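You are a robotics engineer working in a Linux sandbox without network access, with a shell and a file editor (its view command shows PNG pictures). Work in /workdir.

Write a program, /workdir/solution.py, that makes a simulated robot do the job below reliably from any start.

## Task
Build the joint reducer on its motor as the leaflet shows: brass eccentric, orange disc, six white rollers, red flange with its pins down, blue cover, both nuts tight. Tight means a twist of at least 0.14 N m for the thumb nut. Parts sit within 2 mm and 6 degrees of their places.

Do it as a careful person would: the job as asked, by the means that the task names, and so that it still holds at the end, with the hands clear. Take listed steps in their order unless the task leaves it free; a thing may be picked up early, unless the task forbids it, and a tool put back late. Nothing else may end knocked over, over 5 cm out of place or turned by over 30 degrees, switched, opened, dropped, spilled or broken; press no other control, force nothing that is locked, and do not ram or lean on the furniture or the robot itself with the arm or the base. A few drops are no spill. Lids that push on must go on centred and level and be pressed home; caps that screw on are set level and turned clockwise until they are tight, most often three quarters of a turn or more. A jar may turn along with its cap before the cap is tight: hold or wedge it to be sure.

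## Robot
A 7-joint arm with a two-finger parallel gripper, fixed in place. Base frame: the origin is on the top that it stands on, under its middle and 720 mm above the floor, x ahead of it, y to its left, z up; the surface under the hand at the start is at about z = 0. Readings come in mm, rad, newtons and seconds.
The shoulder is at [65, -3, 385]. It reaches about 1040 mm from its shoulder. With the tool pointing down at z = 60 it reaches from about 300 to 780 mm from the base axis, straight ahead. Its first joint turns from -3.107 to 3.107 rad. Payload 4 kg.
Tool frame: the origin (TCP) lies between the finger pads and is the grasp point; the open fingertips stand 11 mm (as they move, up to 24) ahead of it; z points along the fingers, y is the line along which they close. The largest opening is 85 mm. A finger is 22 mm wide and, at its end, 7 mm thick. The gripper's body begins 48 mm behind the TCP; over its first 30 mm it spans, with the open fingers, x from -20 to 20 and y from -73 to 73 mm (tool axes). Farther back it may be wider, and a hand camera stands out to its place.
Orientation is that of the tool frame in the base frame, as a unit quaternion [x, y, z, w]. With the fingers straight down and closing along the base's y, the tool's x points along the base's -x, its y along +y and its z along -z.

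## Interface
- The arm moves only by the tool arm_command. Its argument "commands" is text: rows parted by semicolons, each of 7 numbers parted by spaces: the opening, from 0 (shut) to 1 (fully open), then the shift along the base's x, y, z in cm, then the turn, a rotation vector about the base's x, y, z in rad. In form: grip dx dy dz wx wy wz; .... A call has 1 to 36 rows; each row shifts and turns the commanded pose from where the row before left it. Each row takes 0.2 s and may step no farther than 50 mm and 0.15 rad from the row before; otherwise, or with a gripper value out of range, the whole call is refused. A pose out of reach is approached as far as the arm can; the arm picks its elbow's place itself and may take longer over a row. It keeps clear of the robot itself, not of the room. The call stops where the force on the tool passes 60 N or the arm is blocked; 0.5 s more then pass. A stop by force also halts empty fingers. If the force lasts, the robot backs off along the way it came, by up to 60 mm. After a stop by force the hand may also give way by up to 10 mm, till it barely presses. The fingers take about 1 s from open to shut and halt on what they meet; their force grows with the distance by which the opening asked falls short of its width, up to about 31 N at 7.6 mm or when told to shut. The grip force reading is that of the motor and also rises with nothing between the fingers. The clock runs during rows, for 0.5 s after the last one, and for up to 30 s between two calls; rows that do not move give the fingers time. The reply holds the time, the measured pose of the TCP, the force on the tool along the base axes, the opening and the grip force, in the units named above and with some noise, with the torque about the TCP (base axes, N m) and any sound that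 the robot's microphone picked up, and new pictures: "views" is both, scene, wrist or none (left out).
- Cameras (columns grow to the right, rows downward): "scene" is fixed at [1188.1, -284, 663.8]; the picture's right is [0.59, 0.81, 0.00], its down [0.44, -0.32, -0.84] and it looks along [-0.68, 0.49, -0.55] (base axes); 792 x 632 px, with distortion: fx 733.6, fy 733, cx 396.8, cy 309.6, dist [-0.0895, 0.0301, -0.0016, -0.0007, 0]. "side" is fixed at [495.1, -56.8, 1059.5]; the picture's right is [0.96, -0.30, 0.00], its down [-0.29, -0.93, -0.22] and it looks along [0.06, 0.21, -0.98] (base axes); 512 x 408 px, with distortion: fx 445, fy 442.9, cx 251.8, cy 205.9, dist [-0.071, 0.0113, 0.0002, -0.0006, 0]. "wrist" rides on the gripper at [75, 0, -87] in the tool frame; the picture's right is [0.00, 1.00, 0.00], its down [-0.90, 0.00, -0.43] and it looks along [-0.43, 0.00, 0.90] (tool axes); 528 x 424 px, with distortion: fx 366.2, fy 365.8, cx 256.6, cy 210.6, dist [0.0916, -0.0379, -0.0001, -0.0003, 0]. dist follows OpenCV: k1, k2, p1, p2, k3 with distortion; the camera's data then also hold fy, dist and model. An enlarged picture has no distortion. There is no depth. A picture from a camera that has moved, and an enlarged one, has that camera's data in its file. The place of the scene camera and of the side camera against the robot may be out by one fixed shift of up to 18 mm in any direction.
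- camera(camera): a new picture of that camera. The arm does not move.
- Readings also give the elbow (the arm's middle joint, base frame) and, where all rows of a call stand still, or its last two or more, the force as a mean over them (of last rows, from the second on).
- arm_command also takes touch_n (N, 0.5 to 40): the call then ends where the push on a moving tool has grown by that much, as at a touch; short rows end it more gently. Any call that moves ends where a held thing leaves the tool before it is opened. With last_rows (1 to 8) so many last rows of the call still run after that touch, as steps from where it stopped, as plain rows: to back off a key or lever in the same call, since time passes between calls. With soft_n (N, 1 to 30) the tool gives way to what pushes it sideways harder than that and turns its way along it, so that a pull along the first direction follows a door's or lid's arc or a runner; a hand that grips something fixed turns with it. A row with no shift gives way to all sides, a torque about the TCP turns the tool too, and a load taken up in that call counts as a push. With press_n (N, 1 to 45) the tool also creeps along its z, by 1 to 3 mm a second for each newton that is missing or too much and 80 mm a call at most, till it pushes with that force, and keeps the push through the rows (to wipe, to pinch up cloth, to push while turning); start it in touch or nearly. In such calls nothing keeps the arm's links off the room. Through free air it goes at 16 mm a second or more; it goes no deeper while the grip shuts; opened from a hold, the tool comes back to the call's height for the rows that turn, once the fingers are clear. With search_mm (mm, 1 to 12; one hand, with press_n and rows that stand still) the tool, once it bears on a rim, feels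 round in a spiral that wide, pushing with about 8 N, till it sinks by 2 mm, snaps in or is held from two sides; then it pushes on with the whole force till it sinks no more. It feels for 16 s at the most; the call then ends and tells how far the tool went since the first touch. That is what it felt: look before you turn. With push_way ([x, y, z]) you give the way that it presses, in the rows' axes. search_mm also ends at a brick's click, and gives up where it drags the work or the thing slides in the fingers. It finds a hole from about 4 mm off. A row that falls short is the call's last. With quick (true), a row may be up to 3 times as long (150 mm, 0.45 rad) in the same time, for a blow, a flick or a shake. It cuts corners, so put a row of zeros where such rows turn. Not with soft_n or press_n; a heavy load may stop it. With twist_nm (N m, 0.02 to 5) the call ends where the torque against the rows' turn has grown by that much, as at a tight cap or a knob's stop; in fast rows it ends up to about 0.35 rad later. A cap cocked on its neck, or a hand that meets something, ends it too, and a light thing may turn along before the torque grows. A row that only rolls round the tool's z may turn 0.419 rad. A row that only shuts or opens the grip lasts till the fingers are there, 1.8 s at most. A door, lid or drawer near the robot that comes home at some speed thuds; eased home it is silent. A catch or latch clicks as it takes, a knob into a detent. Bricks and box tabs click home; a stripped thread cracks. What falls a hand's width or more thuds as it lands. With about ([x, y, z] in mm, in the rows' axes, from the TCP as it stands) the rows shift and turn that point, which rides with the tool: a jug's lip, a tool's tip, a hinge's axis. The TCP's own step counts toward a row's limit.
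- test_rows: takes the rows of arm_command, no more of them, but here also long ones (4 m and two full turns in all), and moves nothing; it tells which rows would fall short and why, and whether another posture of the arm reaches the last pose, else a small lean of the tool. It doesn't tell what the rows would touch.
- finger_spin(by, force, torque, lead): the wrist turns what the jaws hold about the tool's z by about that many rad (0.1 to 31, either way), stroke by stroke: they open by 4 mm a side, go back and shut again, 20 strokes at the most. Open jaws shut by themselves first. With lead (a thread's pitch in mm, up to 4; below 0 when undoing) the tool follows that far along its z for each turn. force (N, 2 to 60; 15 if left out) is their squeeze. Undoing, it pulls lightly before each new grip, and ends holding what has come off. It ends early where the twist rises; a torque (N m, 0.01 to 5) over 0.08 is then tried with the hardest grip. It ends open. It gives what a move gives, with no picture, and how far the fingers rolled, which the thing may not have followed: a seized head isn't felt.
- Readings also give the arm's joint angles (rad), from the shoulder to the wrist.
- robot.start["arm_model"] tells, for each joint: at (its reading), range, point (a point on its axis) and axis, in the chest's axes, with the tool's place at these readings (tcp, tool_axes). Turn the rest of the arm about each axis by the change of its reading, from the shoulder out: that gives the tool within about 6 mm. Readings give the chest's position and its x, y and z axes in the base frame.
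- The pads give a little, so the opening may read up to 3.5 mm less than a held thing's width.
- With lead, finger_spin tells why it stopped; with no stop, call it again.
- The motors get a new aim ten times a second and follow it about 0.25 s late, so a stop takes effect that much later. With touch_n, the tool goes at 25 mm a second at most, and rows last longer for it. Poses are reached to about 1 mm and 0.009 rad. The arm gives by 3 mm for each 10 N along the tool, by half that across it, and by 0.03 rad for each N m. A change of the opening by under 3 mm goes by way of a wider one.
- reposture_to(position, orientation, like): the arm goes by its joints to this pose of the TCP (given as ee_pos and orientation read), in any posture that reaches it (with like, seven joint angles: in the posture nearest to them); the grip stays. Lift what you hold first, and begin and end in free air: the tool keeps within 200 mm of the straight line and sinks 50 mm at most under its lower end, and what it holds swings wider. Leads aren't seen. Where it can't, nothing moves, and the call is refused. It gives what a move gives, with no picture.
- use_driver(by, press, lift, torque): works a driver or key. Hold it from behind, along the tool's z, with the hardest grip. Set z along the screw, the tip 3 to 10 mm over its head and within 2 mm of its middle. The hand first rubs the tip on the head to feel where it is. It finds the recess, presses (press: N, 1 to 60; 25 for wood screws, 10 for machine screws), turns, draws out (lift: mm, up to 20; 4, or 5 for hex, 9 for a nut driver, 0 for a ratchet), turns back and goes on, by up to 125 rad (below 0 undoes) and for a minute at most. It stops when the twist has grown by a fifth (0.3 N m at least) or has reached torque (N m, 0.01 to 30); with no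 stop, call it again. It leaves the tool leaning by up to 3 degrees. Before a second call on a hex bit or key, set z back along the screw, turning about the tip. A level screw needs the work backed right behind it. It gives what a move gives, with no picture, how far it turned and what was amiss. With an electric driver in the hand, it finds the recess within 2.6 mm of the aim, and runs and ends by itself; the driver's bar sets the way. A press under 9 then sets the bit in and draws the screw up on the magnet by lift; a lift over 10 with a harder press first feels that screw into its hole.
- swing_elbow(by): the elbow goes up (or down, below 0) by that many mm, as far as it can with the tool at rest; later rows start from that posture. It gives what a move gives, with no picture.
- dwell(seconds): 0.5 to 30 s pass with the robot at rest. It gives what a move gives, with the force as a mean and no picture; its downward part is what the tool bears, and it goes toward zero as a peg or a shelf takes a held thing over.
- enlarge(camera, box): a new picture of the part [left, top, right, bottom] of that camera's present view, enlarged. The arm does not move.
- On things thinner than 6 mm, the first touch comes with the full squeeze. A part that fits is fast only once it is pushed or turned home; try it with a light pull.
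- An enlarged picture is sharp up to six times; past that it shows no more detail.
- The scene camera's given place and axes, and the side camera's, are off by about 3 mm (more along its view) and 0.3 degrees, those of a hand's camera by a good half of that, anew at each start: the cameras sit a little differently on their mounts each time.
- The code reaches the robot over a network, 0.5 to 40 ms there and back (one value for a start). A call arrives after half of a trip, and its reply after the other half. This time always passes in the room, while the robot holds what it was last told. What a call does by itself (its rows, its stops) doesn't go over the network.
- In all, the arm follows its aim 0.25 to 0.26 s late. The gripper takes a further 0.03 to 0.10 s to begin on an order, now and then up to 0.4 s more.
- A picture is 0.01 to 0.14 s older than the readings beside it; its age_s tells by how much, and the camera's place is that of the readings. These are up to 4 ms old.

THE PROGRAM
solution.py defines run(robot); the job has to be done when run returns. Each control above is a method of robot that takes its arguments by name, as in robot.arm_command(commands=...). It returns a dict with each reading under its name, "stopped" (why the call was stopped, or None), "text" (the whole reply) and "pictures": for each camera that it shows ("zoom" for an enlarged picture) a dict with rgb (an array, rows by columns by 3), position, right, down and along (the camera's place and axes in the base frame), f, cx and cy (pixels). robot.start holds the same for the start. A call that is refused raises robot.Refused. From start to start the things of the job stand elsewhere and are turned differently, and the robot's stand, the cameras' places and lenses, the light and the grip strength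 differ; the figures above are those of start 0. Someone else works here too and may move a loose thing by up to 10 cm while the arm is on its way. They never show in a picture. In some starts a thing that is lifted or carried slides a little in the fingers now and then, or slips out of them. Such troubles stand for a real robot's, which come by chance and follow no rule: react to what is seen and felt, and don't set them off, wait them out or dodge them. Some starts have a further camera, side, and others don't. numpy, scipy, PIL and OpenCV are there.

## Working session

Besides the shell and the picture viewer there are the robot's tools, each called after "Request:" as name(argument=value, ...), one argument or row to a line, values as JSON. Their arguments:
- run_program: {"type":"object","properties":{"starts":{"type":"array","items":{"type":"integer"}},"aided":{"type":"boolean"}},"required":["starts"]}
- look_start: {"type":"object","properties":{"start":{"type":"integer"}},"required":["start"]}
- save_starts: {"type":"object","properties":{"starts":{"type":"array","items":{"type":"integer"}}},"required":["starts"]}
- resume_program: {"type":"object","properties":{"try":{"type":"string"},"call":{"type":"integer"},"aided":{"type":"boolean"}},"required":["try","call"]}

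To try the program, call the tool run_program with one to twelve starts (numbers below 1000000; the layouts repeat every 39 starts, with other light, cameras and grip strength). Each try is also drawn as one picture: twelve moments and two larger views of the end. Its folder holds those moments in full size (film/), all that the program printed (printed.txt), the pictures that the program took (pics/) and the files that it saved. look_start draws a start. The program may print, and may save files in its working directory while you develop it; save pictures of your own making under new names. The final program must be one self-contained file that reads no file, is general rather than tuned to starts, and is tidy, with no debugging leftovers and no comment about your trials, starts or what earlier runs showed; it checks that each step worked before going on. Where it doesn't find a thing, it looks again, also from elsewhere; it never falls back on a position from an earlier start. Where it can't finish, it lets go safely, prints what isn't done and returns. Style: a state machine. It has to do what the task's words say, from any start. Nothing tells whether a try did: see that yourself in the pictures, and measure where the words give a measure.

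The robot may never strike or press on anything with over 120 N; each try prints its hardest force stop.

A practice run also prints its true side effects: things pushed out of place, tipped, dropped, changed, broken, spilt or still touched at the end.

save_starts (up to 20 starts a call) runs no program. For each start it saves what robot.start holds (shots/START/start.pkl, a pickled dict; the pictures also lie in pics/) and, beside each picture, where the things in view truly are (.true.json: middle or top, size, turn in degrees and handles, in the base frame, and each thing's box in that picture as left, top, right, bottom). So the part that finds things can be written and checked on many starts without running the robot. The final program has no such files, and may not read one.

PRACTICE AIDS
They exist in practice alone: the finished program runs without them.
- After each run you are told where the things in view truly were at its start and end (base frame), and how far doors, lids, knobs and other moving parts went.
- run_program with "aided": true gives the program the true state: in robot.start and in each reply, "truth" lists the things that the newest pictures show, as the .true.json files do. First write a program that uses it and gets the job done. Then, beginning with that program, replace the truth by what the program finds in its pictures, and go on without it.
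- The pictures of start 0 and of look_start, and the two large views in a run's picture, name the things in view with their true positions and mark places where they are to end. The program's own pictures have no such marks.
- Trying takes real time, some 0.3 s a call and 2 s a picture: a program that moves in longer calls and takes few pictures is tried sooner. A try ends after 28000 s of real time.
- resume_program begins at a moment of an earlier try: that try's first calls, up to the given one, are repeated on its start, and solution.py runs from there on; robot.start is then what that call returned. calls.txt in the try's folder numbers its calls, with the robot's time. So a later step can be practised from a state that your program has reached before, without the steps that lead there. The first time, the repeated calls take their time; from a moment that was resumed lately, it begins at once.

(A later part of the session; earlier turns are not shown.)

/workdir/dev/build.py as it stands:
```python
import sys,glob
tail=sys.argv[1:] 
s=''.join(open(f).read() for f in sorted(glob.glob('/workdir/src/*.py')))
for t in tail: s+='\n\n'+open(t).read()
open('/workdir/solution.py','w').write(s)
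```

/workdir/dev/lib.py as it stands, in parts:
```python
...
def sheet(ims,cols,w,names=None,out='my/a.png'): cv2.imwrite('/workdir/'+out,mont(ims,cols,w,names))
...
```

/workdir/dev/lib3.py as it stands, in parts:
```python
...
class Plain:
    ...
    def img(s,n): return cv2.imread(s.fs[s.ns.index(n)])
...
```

```bash
cd /workdir && grep shaft runs/048_start476/log.txt | head -20; ls runs | tail -10
```

```text
   shaft 316 9.2 true 9.1
   shaft 325 5.7 true 6.1
   shaft 336 2.9 true 3.1
   shaft 346 2.3 true 2.1
   shaft 372 D-1.8 true -2,0
   shaft 382 D-0.7 true 0,2
045_start472
046_start469
048_start469
048_start473
048_start474
048_start475
048_start476
048_start477
048_start478
048_start479
```

```bash
cd /workdir && python3 dev/build.py && wc -l solution.py && python3 -m pyflakes solution.py 2>&1 | head; grep -n "truth\|open(\|imwrite\|debug\|DEBUG\|pickle" solution.py | head -20
```

```text
1926 solution.py
python3.13: No module named pyflakes
```

Request:
run_program(
  starts=[480,481,482,483,484,485,486,487],
)

```text
start 480: the program ran to its end; ended at 1118 s after 592 calls; force stops 0; side effects: none; picture: runs/049_start480/film.png
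truly, at the start (base frame, mm): brass eccentric middle [387.0, 118.0, 6.0], turned -174.0 degrees; lobed disc middle [752.0, 336.0, 22.0], turned 17.0 degrees; ring roller middle [619.0, 141.0, 10.0], turned 7.0 degrees; ring roller middle [565.0, 102.0, 10.0], turned 66.0 degrees; ring roller middle [450.0, 378.0, 10.0], turned -26.0 degrees; ring roller middle [654.0, 178.0, 10.0], turned -122.0 degrees; ring roller middle [640.0, 383.0, 10.0], turned 42.0 degrees; ring roller middle [694.0, 126.0, 10.0], turned -40.0 degrees; output flange middle [554.0, 151.0, 20.0], turned 177.0 degrees; reducer cover middle [825.0, 152.0, 9.0], turned 151.0 degrees; thumb nut middle [529.0, 359.0, 13.0], turned 130.0 degrees; thumb nut middle [433.0, 426.0, 13.0], turned 54.0 degrees; peg holder middle [410.0, 265.0, 8.0], turned 0.0 degrees; disc holder middle [755.0, 305.0, 11.0], turned 2.0 degrees
truly, at the end (base frame, mm): lobed disc middle [579.0, 254.0, 77.0], turned 144.0 degrees; ring roller middle [559.0, 226.0, 82.0], turned -99.0 degrees; ring roller middle [592.0, 226.0, 82.0], turned 81.0 degrees; ring roller middle [591.0, 284.0, 82.0], turned -144.0 degrees; ring roller middle [608.0, 255.0, 82.0], turned 29.0 degrees; output flange middle [575.0, 255.0, 95.0], turned 73.0 degrees; reducer cover middle [575.0, 254.0, 101.0], turned 60.0 degrees; thumb nut middle [542.0, 255.0, 111.0], turned 44.0 degrees; thumb nut middle [608.0, 255.0, 111.0], turned -56.0 degrees; disc holder middle [755.0, 305.0, 11.0], turned 2.0 degrees; peg holder middle [410.0, 265.0, 8.0], turned 0.0 degrees; reducer leaflet middle [499.0, 567.0, 133.0], turned 3.0 degrees
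The reducer is built.

start 481: the program ran to its end; ended at 994 s after 502 calls; force stops 0; side effects: none; picture: runs/049_start481/film.png
truly, at the start (base frame, mm): brass eccentric middle [625.0, 177.0, 6.0], turned 39.0 degrees; lobed disc middle [722.0, 254.0, 22.0], turned -4.0 degrees; ring roller middle [227.0, 204.0, 10.0], turned -112.0 degrees; ring roller middle [390.0, 316.0, 10.0], turned 75.0 degrees; ring roller middle [474.0, 340.0, 10.0], turned 14.0 degrees; ring roller middle [355.0, 319.0, 10.0], turned 9.0 degrees; ring roller middle [278.0, 257.0, 7.0], turned -117.0 degrees; ring roller middle [431.0, 398.0, 10.0], turned 30.0 degrees; output flange middle [747.0, 411.0, 20.0], turned 1.0 degrees; reducer cover middle [559.0, 388.0, 9.0], turned -7.0 degrees; thumb nut middle [274.0, 366.0, 13.0], turned -86.0 degrees; thumb nut middle [451.0, 116.0, 13.0], turned 10.0 degrees; plug-in relay middle [145.0, 310.0, 17.0], turned 6.0 degrees; power connector middle [195.0, 240.0, 11.0], turned -5.0 degrees; peg holder middle [349.0, 201.0, 8.0], turned -3.0 degrees; motor connector middle [140.0, 225.0, 11.0], turned 3.0 degrees
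truly, at the end (base frame, mm): brass eccentric middle [528.0, 255.0, 78.0], turned 1.0 degrees; lobed disc middle [526.0, 255.0, 77.0], turned 0.0 degrees; ring roller middle [542.0, 284.0, 82.0], turned 141.0 degrees; ring roller middle [508.0, 227.0, 82.0], turned -43.0 degrees; ring roller middle [492.0, 255.0, 82.0], turned -151.0 degrees; ring roller middle [558.0, 255.0, 82.0], turned 9.0 degrees; ring roller middle [509.0, 284.0, 82.0], turned -84.0 degrees; ring roller middle [542.0, 227.0, 82.0], turned -30.0 degrees; output flange middle [525.0, 256.0, 95.0], turned 144.0 degrees; reducer cover middle [524.0, 255.0, 101.0], turned -60.0 degrees; thumb nut middle [558.0, 255.0, 111.0], turned -140.0 degrees; thumb nut middle [492.0, 255.0, 111.0], turned -89.0 degrees; disc holder middle [713.0, 224.0, 11.0], turned -19.0 degrees; peg holder middle [349.0, 201.0, 8.0], turned -3.0 degrees; reducer leaflet middle [513.0, 576.0, 133.0], turned 1.0 degrees
The reducer is built.

start 482: the program ran to its end; ended at 974 s after 473 calls; force stops 0; side effects: none; picture: runs/049_start482/film.png
truly, at the start (base frame, mm): brass eccentric middle [815.0, 425.0, 6.0], turned 157.0 degrees; lobed disc middle [687.0, 240.0, 22.0], turned 3.0 degrees; ring roller middle [364.0, 265.0, 19.0], turned 141.0 degrees; ring roller middle [326.0, 377.0, 10.0], turned -6.0 degrees; ring roller middle [315.0, 140.0, 10.0], turned 43.0 degrees; ring roller middle [433.0, 75.0, 10.0], turned 52.0 degrees; ring roller middle [472.0, 160.0, 10.0], turned -111.0 degrees; ring roller middle [484.0, 357.0, 10.0], turned -129.0 degrees; output flange middle [782.0, 125.0, 20.0], turned -148.0 degrees; reducer cover middle [784.0, 360.0, 9.0], turned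 24.0 degrees; thumb nut middle [585.0, 315.0, 13.0], turned -166.0 degrees; thumb nut middle [627.0, 415.0, 13.0], turned -146.0 degrees
truly, at the end (base frame, mm): brass eccentric middle [528.0, 255.0, 78.0], turned -1.0 degrees; lobed disc middle [527.0, 253.0, 77.0], turned 72.0 degrees; ring roller middle [542.0, 227.0, 82.0], turned 82.0 degrees; ring roller middle [541.0, 284.0, 82.0], turned 55.0 degrees; ring roller middle [509.0, 284.0, 82.0], turned 58.0 degrees; ring roller middle [558.0, 255.0, 82.0], turned 37.0 degrees; ring roller middle [492.0, 255.0, 82.0], turned -112.0 degrees; output flange middle [525.0, 255.0, 95.0], turned 72.0 degrees; reducer cover middle [525.0, 255.0, 101.0], turned -180.0 degrees; thumb nut middle [492.0, 255.0, 111.0], turned 165.0 degrees; thumb nut middle [558.0, 255.0, 111.0], turned 164.0 degrees; disc holder middle [682.0, 208.0, 11.0], turned -12.0 degrees; peg holder middle [360.0, 265.0, 8.0], turned 0.0 degrees; reducer leaflet middle [465.0, 561.0, 133.0], turned -2.0 degrees
The reducer is built.

start 483: the program ran to its end; ended at 1002 s after 501 calls; force stops 0; side effects: none; picture: runs/049_start483/film.png
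truly, at the start (base frame, mm): brass eccentric middle [459.0, 332.0, 6.0], turned -52.0 degrees; lobed disc middle [680.0, 356.0, 22.0], turned -8.0 degrees; ring roller middle [218.0, 206.0, 10.0], turned 172.0 degrees; ring roller middle [259.0, 291.0, 10.0], turned -37.0 degrees; ring roller middle [309.0, 468.0, 10.0], turned 79.0 degrees; ring roller middle [519.0, 99.0, 10.0], turned -42.0 degrees; ring roller middle [623.0, 129.0, 10.0], turned -1.0 degrees; ring roller middle [572.0, 87.0, 10.0], turned -122.0 degrees; output flange middle [856.0, 106.0, 20.0], turned -178.0 degrees; reducer cover middle [826.0, 303.0, 9.0], turned 159.0 degrees; thumb nut middle [500.0, 389.0, 13.0], turned 126.0 degrees; thumb nut middle [507.0, 142.0, 13.0], turned 26.0 degrees; peg holder middle [360.0, 265.0, 8.0], turned 0.0 degrees; power connector middle [195.0, 240.0, 11.0], turned -5.0 degrees; disc holder middle [669.0, 326.0, 11.0], turned -23.0 degrees; reducer leaflet middle [610.0, 571.0, 133.0], turned -3.0 degrees
truly, at the end (base frame, mm): brass eccentric middle [528.0, 255.0, 78.0], turned 2.0 degrees; lobed disc middle [527.0, 257.0, 77.0], turned -72.0 degrees; ring roller middle [509.0, 284.0, 82.0], turned 83.0 degrees; ring roller middle [558.0, 255.0, 82.0], turned -38.0 degrees; ring roller middle [541.0, 284.0, 82.0], turned 171.0 degrees; ring roller middle [492.0, 255.0, 82.0], turned -131.0 degrees; ring roller middle [508.0, 226.0, 82.0], turned -121.0 degrees; ring roller middle [542.0, 227.0, 82.0], turned 179.0 degrees; output flange middle [525.0, 255.0, 95.0], turned 0.0 degrees; reducer cover middle [525.0, 256.0, 101.0], turned 60.0 degrees; thumb nut middle [558.0, 255.0, 111.0], turned 100.0 degrees; thumb nut middle [492.0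, 255.0, 111.0], turned -30.0 degrees; disc holder middle [669.0, 326.0, 11.0], turned -23.0 degrees; peg holder middle [360.0, 265.0, 8.0], turned 0.0 degrees; reducer leaflet middle [610.0, 571.0, 133.0], turned -3.0 degrees
The reducer is built.

start 484: the program ran to its end; ended at 1102 s after 528 calls; force stops 0; side effects: none; picture: runs/049_start484/film.png
truly, at the start (base frame, mm): brass eccentric middle [300.0, -383.0, 6.0], turned 23.0 degrees; lobed disc middle [256.0, -611.0, 22.0], turned -70.0 degrees; ring roller middle [339.0, -551.0, 10.0], turned -116.0 degrees; ring roller middle [381.0, -531.0, 10.0], turned 144.0 degrees; ring roller middle [339.0, -518.0, 10.0], turned 80.0 degrees; ring roller middle [428.0, -410.0, 10.0], turned -136.0 degrees; ring roller middle [163.0, -195.0, 10.0], turned 116.0 degrees; ring roller middle [129.0, -467.0, 10.0], turned -137.0 degrees; output flange middle [404.0, -660.0, 20.0], turned -129.0 degrees; reducer cover middle [73.0, -645.0, 9.0], turned -1.0 degrees; thumb nut middle [47.0, -386.0, 13.0], turned 159.0 degrees; thumb nut middle [69.0, -451.0, 13.0], turned -72.0 degrees; disc holder middle [225.0, -615.0, 11.0], turned -85.0 degrees
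truly, at the end (base frame, mm): brass eccentric middle [255.0, -477.0, 78.0], turned -88.0 degrees; lobed disc middle [254.0, -477.0, 77.0], turned -14.0 degrees; ring roller middle [226.0, -458.0, 82.0], turned 32.0 degrees; ring roller middle [226.0, -492.0, 82.0], turned 54.0 degrees; ring roller middle [255.0, -508.0, 82.0], turned -40.0 degrees; ring roller middle [284.0, -492.0, 82.0], turned 117.0 degrees; ring roller middle [284.0, -458.0, 82.0], turned -42.0 degrees; ring roller middle [255.0, -442.0, 82.0], turned 27.0 degrees; output flange middle [255.0, -476.0, 95.0], turned 57.0 degrees; reducer cover middle [255.0, -475.0, 101.0], turned 90.0 degrees; thumb nut middle [255.0, -508.0, 111.0], turned -116.0 degrees; thumb nut middle [255.0, -442.0, 111.0], turned 163.0 degrees; disc holder middle [225.0, -615.0, 11.0], turned -85.0 degrees; peg holder middle [265.0, -310.0, 8.0], turned -90.0 degrees; reducer leaflet middle [565.0, -484.0, 133.0], turned -90.0 degrees
The reducer is built.

start 485: the program ran to its end; ended at 1004 s after 479 calls; force stops 0; side effects: none; picture: runs/049_start485/film.png
truly, at the start (base frame, mm): brass eccentric middle [883.0, 400.0, 6.0], turned 65.0 degrees; lobed disc middle [699.0, 338.0, 22.0], turned 21.0 degrees; ring roller middle [519.0, 335.0, 10.0], turned 139.0 degrees; ring roller middle [443.0, 354.0, 7.0], turned 0.0 degrees; ring roller middle [376.0, 401.0, 10.0], turned -120.0 degrees; ring roller middle [491.0, 75.0, 10.0], turned 109.0 degrees; ring roller middle [500.0, 185.0, 10.0], turned -156.0 degrees; ring roller middle [642.0, 162.0, 10.0], turned 126.0 degrees; output flange middle [817.0, 358.0, 20.0], turned -156.0 degrees; reducer cover middle [739.0,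 106.0, 9.0], turned 30.0 degrees; thumb nut middle [399.0, 122.0, 13.0], turned 9.0 degrees; thumb nut middle [564.0, 103.0, 13.0], turned -6.0 degrees; peg holder middle [410.0, 265.0, 8.0], turned 0.0 degrees; power connector middle [245.0, 240.0, 11.0], turned -5.0 degrees; motor connector middle [190.0, 225.0, 11.0], turned 3.0 degrees; plug-in relay middle [195.0, 310.0, 17.0], turned 6.0 degrees
truly, at the end (base frame, mm): brass eccentric middle [577.0, 255.0, 78.0], turned 1.0 degrees; lobed disc middle [576.0, 255.0, 77.0], turned -1.0 degrees; ring roller middle [592.0, 226.0, 82.0], turned 4.0 degrees; ring roller middle [559.0, 284.0, 82.0], turned 75.0 degrees; ring roller middle [591.0, 284.0, 82.0], turned 134.0 degrees; ring roller middle [608.0, 256.0, 82.0], turned 109.0 degrees; ring roller middle [542.0, 255.0, 82.0], turned 160.0 degrees; ring roller middle [558.0, 227.0, 82.0], turned 21.0 degrees; output flange middle [575.0, 255.0, 95.0], turned 72.0 degrees; reducer cover middle [575.0, 255.0, 101.0], turned -1.0 degrees; thumb nut middle [608.0, 255.0, 111.0], turned -33.0 degrees; thumb nut middle [542.0, 255.0, 111.0], turned -40.0 degrees; disc holder middle [704.0, 307.0, 11.0], turned 6.0 degrees; reducer leaflet middle [619.0, 538.0, 133.0], turned 4.0 degrees; peg holder middle [410.0, 265.0, 8.0], turned 0.0 degrees
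The reducer is built.

start 486: the program ran to its end; ended at 944 s after 439 calls; force stops 0; side effects: none; picture: runs/049_start486/film.png
truly, at the start (base frame, mm): brass eccentric middle [525.0, 406.0, 6.0], turned 109.0 degrees; lobed disc middle [764.0, 214.0, 22.0], turned 22.0 degrees; ring roller middle [597.0, 102.0, 10.0], turned -174.0 degrees; ring roller middle [463.0, 115.0, 10.0], turned 86.0 degrees; ring roller middle [665.0, 361.0, 10.0], turned 40.0 degrees; ring roller middle [494.0, 77.0, 10.0], turned 0.0 degrees; ring roller middle [420.0, 306.0, 19.0], turned 159.0 degrees; ring roller middle [685.0, 163.0, 10.0], turned 76.0 degrees; output flange middle [944.0, 176.0, 20.0], turned 138.0 degrees; reducer cover middle [904.0, 333.0, 9.0], turned -22.0 degrees; thumb nut middle [544.0, 312.0, 13.0], turned 131.0 degrees; thumb nut middle [716.0, 303.0, 13.0], turned 5.0 degrees; peg holder middle [443.0, 290.0, 8.0], turned 9.0 degrees; power connector middle [295.0, 240.0, 11.0], turned -5.0 degrees; plug-in relay middle [245.0, 310.0, 17.0], turned 6.0 degrees; motor connector middle [240.0, 225.0, 11.0], turned 3.0 degrees
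truly, at the end (base frame, mm): brass eccentric middle [627.0, 255.0, 78.0], turned 2.0 degrees; lobed disc middle [626.0, 254.0, 77.0], turned 72.0 degrees; ring roller middle [642.0, 226.0, 82.0], turned 113.0 degrees; ring roller middle [658.0, 255.0, 82.0], turned 102.0 degrees; ring roller middle [592.0, 255.0, 82.0], turned -78.0 degrees; ring roller middle [608.0, 284.0, 82.0], turned 0.0 degrees; ring roller middle [641.0, 284.0, 82.0], turned 54.0 degrees; ring roller middle [608.0, 226.0, 82.0], turned -104.0 degrees; output flange middle [625.0, 255.0, 95.0], turned -144.0 degrees; reducer cover middle [625.0, 256.0, 101.0], turned 60.0 degrees; thumb nut middle [592.0, 255.0, 111.0], turned 105.0 degrees; thumb nut middle [658.0, 255.0, 111.0], turned -38.0 degrees; disc holder middle [769.0, 182.0, 11.0], turned 7.0 degrees; peg holder middle [443.0, 290.0, 8.0], turned 9.0 degrees; reducer leaflet middle [688.0, 548.0, 133.0], turned 5.0 degrees
The reducer is built.

start 487: the program ran to its end; ended at 957 s after 452 calls; force stops 0; side effects: none; picture: runs/049_start487/film.png
truly, at the start (base frame, mm): brass eccentric middle [651.0, 336.0, 6.0], turned 150.0 degrees; lobed disc middle [735.0, 361.0, 22.0], turned 10.0 degrees; ring roller middle [621.0, 118.0, 10.0], turned 123.0 degrees; ring roller middle [318.0, 325.0, 10.0], turned 148.0 degrees; ring roller middle [285.0, 304.0, 10.0], turned 87.0 degrees; ring roller middle [588.0, 349.0, 10.0], turned -143.0 degrees; ring roller middle [322.0, 286.0, 10.0], turned 96.0 degrees; ring roller middle [531.0, 124.0, 10.0], turned -150.0 degrees; output flange middle [455.0, 366.0, 20.0], turned 86.0 degrees; reducer cover middle [788.0, 497.0, 9.0], turned -76.0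 degrees; thumb nut middle [628.0, 191.0, 13.0], turned -119.0 degrees; thumb nut middle [413.0, 226.0, 22.0], turned -21.0 degrees; peg holder middle [403.0, 144.0, 8.0], turned 32.0 degrees; disc holder middle [733.0, 330.0, 11.0], turned -5.0 degrees; power connector middle [245.0, 240.0, 11.0], turned -5.0 degrees; motor connector middle [190.0, 225.0, 11.0], turned 3.0 degrees
truly, at the end (base frame, mm): brass eccentric middle [578.0, 255.0, 78.0], turned 1.0 degrees; lobed disc middle [577.0, 254.0, 77.0], turned 72.0 degrees; ring roller middle [591.0, 227.0, 82.0], turned -144.0 degrees; ring roller middle [591.0, 284.0, 82.0], turned 42.0 degrees; ring roller middle [558.0, 284.0, 82.0], turned -175.0 degrees; ring roller middle [542.0, 255.0, 82.0], turned -37.0 degrees; ring roller middle [608.0, 255.0, 82.0], turned 96.0 degrees; ring roller middle [558.0, 227.0, 82.0], turned 89.0 degrees; output flange middle [575.0, 255.0, 95.0], turned -72.0 degrees; reducer cover middle [575.0, 256.0, 101.0], turned -180.0 degrees; thumb nut middle [542.0, 255.0, 111.0], turned 111.0 degrees; thumb nut middle [608.0, 255.0, 111.0], turned -72.0 degrees; disc holder middle [733.0, 330.0, 11.0], turned -5.0 degrees; peg holder middle [403.0, 144.0, 8.0], turned 32.0 degrees; reducer leaflet middle [490.0, 577.0, 133.0], turned 1.0 degrees
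The reducer is built.
```

```bash
cd /workdir && cp solution.py my/solution_049.py && cat dev/lib3.py && cd dev && export OMP_NUM_THREADS=1 OPENBLAS_NUM_THREADS=1 && python3 -c "
from lib3 import *
for s in range(480,488):
    p=Plain('049_start%d'%s); print(s,len(p.ns),p.code)
"
```

```text
from lib import *
import json
class Plain:
    def __init__(s,run):
        s.calls=[l.split() for l in open(f'/workdir/runs/{run}/calls.txt')]
        fs=[f for f in glob.glob(f'/workdir/runs/{run}/pics/*.png') if not os.path.basename(f).startswith('000') and 'scene' not in f and 'side' not in f]
        s.fs=sorted(fs,key=lambda f:int(os.path.basename(f).split('_')[0])); s.ns=[int(c[0]) for c in s.calls if c[3] in('camera','enlarge')]
        s.code=''.join({'camera':'c','enlarge':'E','finger_spin':'S'}.get(c[3],'.') for c in s.calls)
    def img(s,n): return cv2.imread(s.fs[s.ns.index(n)])
    def cam(s,n): return json.load(open(s.fs[s.ns.index(n)][:-3]+'json'))
480 174 ...cEE.cE.EE.EE.EE.EEE.EEE.EEE.EEE.EEE.EEE.EEE.E.Ec..E...E....EEE.EEE.EEE.EEE.EEE.EEE.EEE..EEE.E.Ec..E......E..E..........E.Ec..E...E..E........E..E.Ec..E...E..E........E.Ec..E....E..E....E........E.Ec..E....E..E.......E..E.Ec..E......E..E........E..E.Ec..E.....E..E......E..E.Ec..E.....E..E........E....E..Ec..E.....E...E.........E..E.Ec..E........E....E...............E...E..Ec....E...........E....E...........E....E..................E....E.Ec.E..E......E...E..........EE....E.Ec..E.....E..E..........E.Ec..E......E..E........E..E.Ec..E......E..E.......SSS.E..E.Ec..E......E..E.......SSS.E.
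481 148 ...cEE.cE..EE.EE.EE.EEE.EEE..EEE.EEE.EEE.EEE..EEE.E.Ec..E.....E..E........E..E.Ec..E......E..E.....E..........E.Ec..E......E..E.E.E........E..E.Ec..E......E..E........E..E.Ec..E......E..E........E..E.Ec..E......E..E........E..E.Ec..E...E..E.........E..E.Ec..E....E..E..........E.Ec..E......E..E........E..E.Ec..E....E.....EEE.E.Ec..E......E..E........E..E..Ec..E......E...E..........E.Ec.E..E.....E..E........EE..E.Ec..E......E..E........E..E.Ec..E......E..E.E......SSS.E....E.Ec..E......E..E....SSS.E.
482 149 ...cEE.cE.EE.EE.EE.EEE.EEE.EEE.EEE.EEE.EEE.EEE.Ec..E......E..E..........E.Ec..E...E..E........E..E.Ec..E......E..E........E..E.Ec..E...E..E........E...E.Ec..E.....E..E.....E..E.Ec..E....E..E......E..E.Ec..E......E..E........E..E.Ec..E...E..E........E..E.Ec..E.....E..E..........E.Ec..E...E..E......E..E..E.Ec.E..E......E..E........E.Ec.E..E......E..E.....EE..Ec..E......E....EEE.Ec..E....E..E.......E.Ec..E...E..E......E..E.Ec..E....E..E...SSS.E..E.Ec..E......E..E...SSS.E.
483 151 ...cEE.cE.EE.EE.EE.EEE.EEE.EEE.EEE.EEE.EEE.EEE.E.Ec..E.....E..E.....E..E.Ec..E......E..E......E..E.Ec..E....E..E.........E..E.Ec..E......E..E.....E..E.Ec..E.........E.E.EEE.E.Ec..E......E..E........E..E.Ec..E.....E..E..........E.Ec..E.....E..E........E..E.Ec..E.....E..E........E..E.Ec..E...E..E.........E.Ec..E......E..E.......E..E.........E...Ec...E.....E..E.........E.Ec.E..E......E..E.....EE..Ec..E......E..E..........E.Ec..E.....E..E........E..E.Ec..E....E..E....SSS.E..E.Ec..E...E..E......SSS.E.
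484 156 ...cEE.cEE.cEE.cEE.cE.EE.EE.EE.EEE..EEE.EEE.EEE..EEE.EEE.EEE.E.Ec..E......E..E.........E..E.Ec...E......E...E......E..E.Ec..E........E.E.EEE..E.Ec..E.....E..E.......E..E.Ec..E...E..E......E...E.Ec..E......E..E........E....E.Ec..E....E..E........E..E.Ec...E...E...E........E..E.Ec..E......E..E..........E.Ec..E...E..E......E..E.........E............E..........E........E..........E..E.Ec.E..E...E..E..........E.Ec.E..E...E..E......EE............E..E.Ec..E......E..E......E...E.Ec..E....E..E......SSS.E..E.Ec..E...E..E......SSS.E.
485 141 ....cEE..cE.EE.EE.EE.EEE.EEE.EEE..EEE.EEE.EEE.EEE..Ec..E......E..E........E.Ec..E...E..E......E..E..Ec..E....E..E........E..E.Ec..E....E..E........E..E.Ec..E......E..E.......E...E.Ec..E.....E..E.........E..E.Ec..E...E..E.........E..E.Ec..E....E..E........E..E.Ec..E...E..E..........E.Ec..E....E..E..........E.Ec..E......E..E........E..E..Ec..E......E..E..........E.Ec.E..E......E..E.........EE..E.Ec..E......E..E........E..E.Ec..E......E..E......SSS.E..E.Ec..E......E..E...SSS.E.
486 134 ...cEE.EE.EE.EE.EEE.EEE.EEE.EEE.EEE.EEE.EEE.E.Ec..E......E..E.E.......E..E.Ec..E......E..E.........E.Ec..E...E..E......E..E.Ec..E......E..E........E..E.Ec..E...E..E.....E..E.Ec..E....E..E........E..E.Ec..E......E..E......E..E.Ec..E.....E..E........E..E.Ec..E...E..E.........E..E..Ec..E....E..E..........E.Ec.E..E....E..E........EE..Ec..E......E..E..........E.Ec..E......E..E.....E..E.Ec..E......E..E...SSS.E..E..Ec..E......E..E......SSS.E.
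487 141 ...cEE.cE.EE.EE.EE.EEE.EEE.EEE.EEE.EEE.EEE.EEE.E.Ec..E....E..E........E...E.Ec..E......E..E.........E.Ec..E....E..E.......E..E.Ec..E......E..E........E..E.Ec..E......E..E.....E..E.Ec..E.........E.E.EEE.E.Ec..E...E..E.....E..E.Ec..E......E..E.....E..E.Ec..E...E..E........E..E.Ec..E...E..E.....E..E........E..........E..E.Ec.E..E......E..E........EE..Ec..E......E..E.......E.Ec..E...E..E........E..E.Ec..E...E..E......SSS.E..E.Ec..E.....E..E......SSS.E.
```

View /workdir/runs/049_start480/film.png

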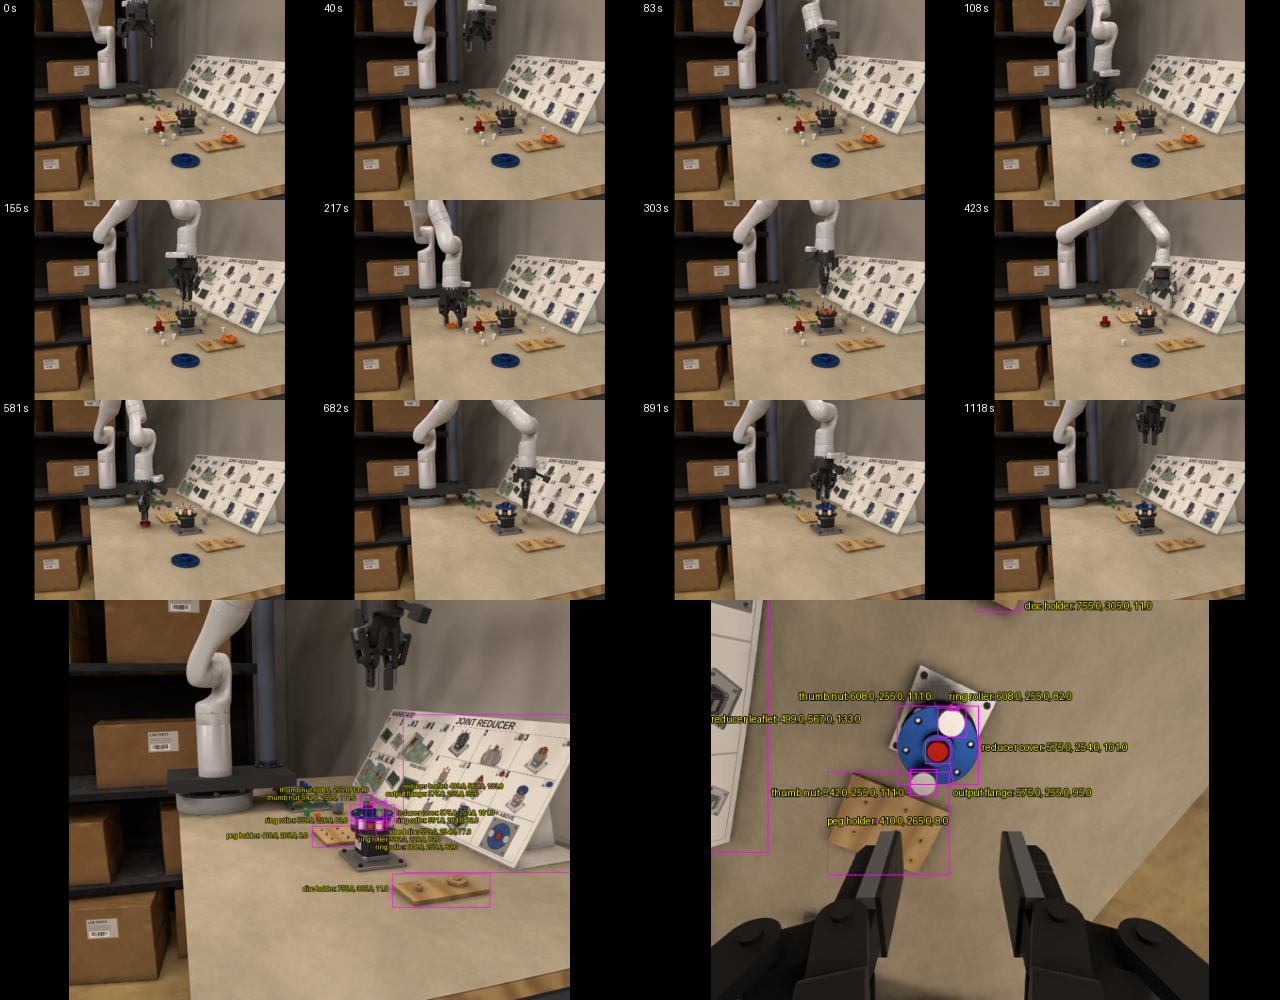

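```bash
cd /workdir/dev && export OMP_NUM_THREADS=1 OPENBLAS_NUM_THREADS=1 && python3 -c "
from lib3 import *
ims=[];lab=[]
p=Plain('049_start480')
i=p.code.rfind('.EE.')
sel=[int(c[0]) for k,c in enumerate(p.calls) if p.code[k]=='E' and i-130<k<=i+2]
print(sel)
for n in sel: ims.append(p.img(n)); lab.append('480 %d'%n)
p=Plain('049_start482')
i=p.code.rfind('.EE.')
for k in (i+1,i+2):
    n=int(p.calls[k][0]); ims.append(p.img(n)); lab.append('482 %d'%n)
sheet(ims,5,300,lab)
"
```

```text
[350, 355, 371, 375, 378, 384, 396, 401, 413, 418, 437, 442, 444, 447, 450, 457, 461, 472, 473]
```

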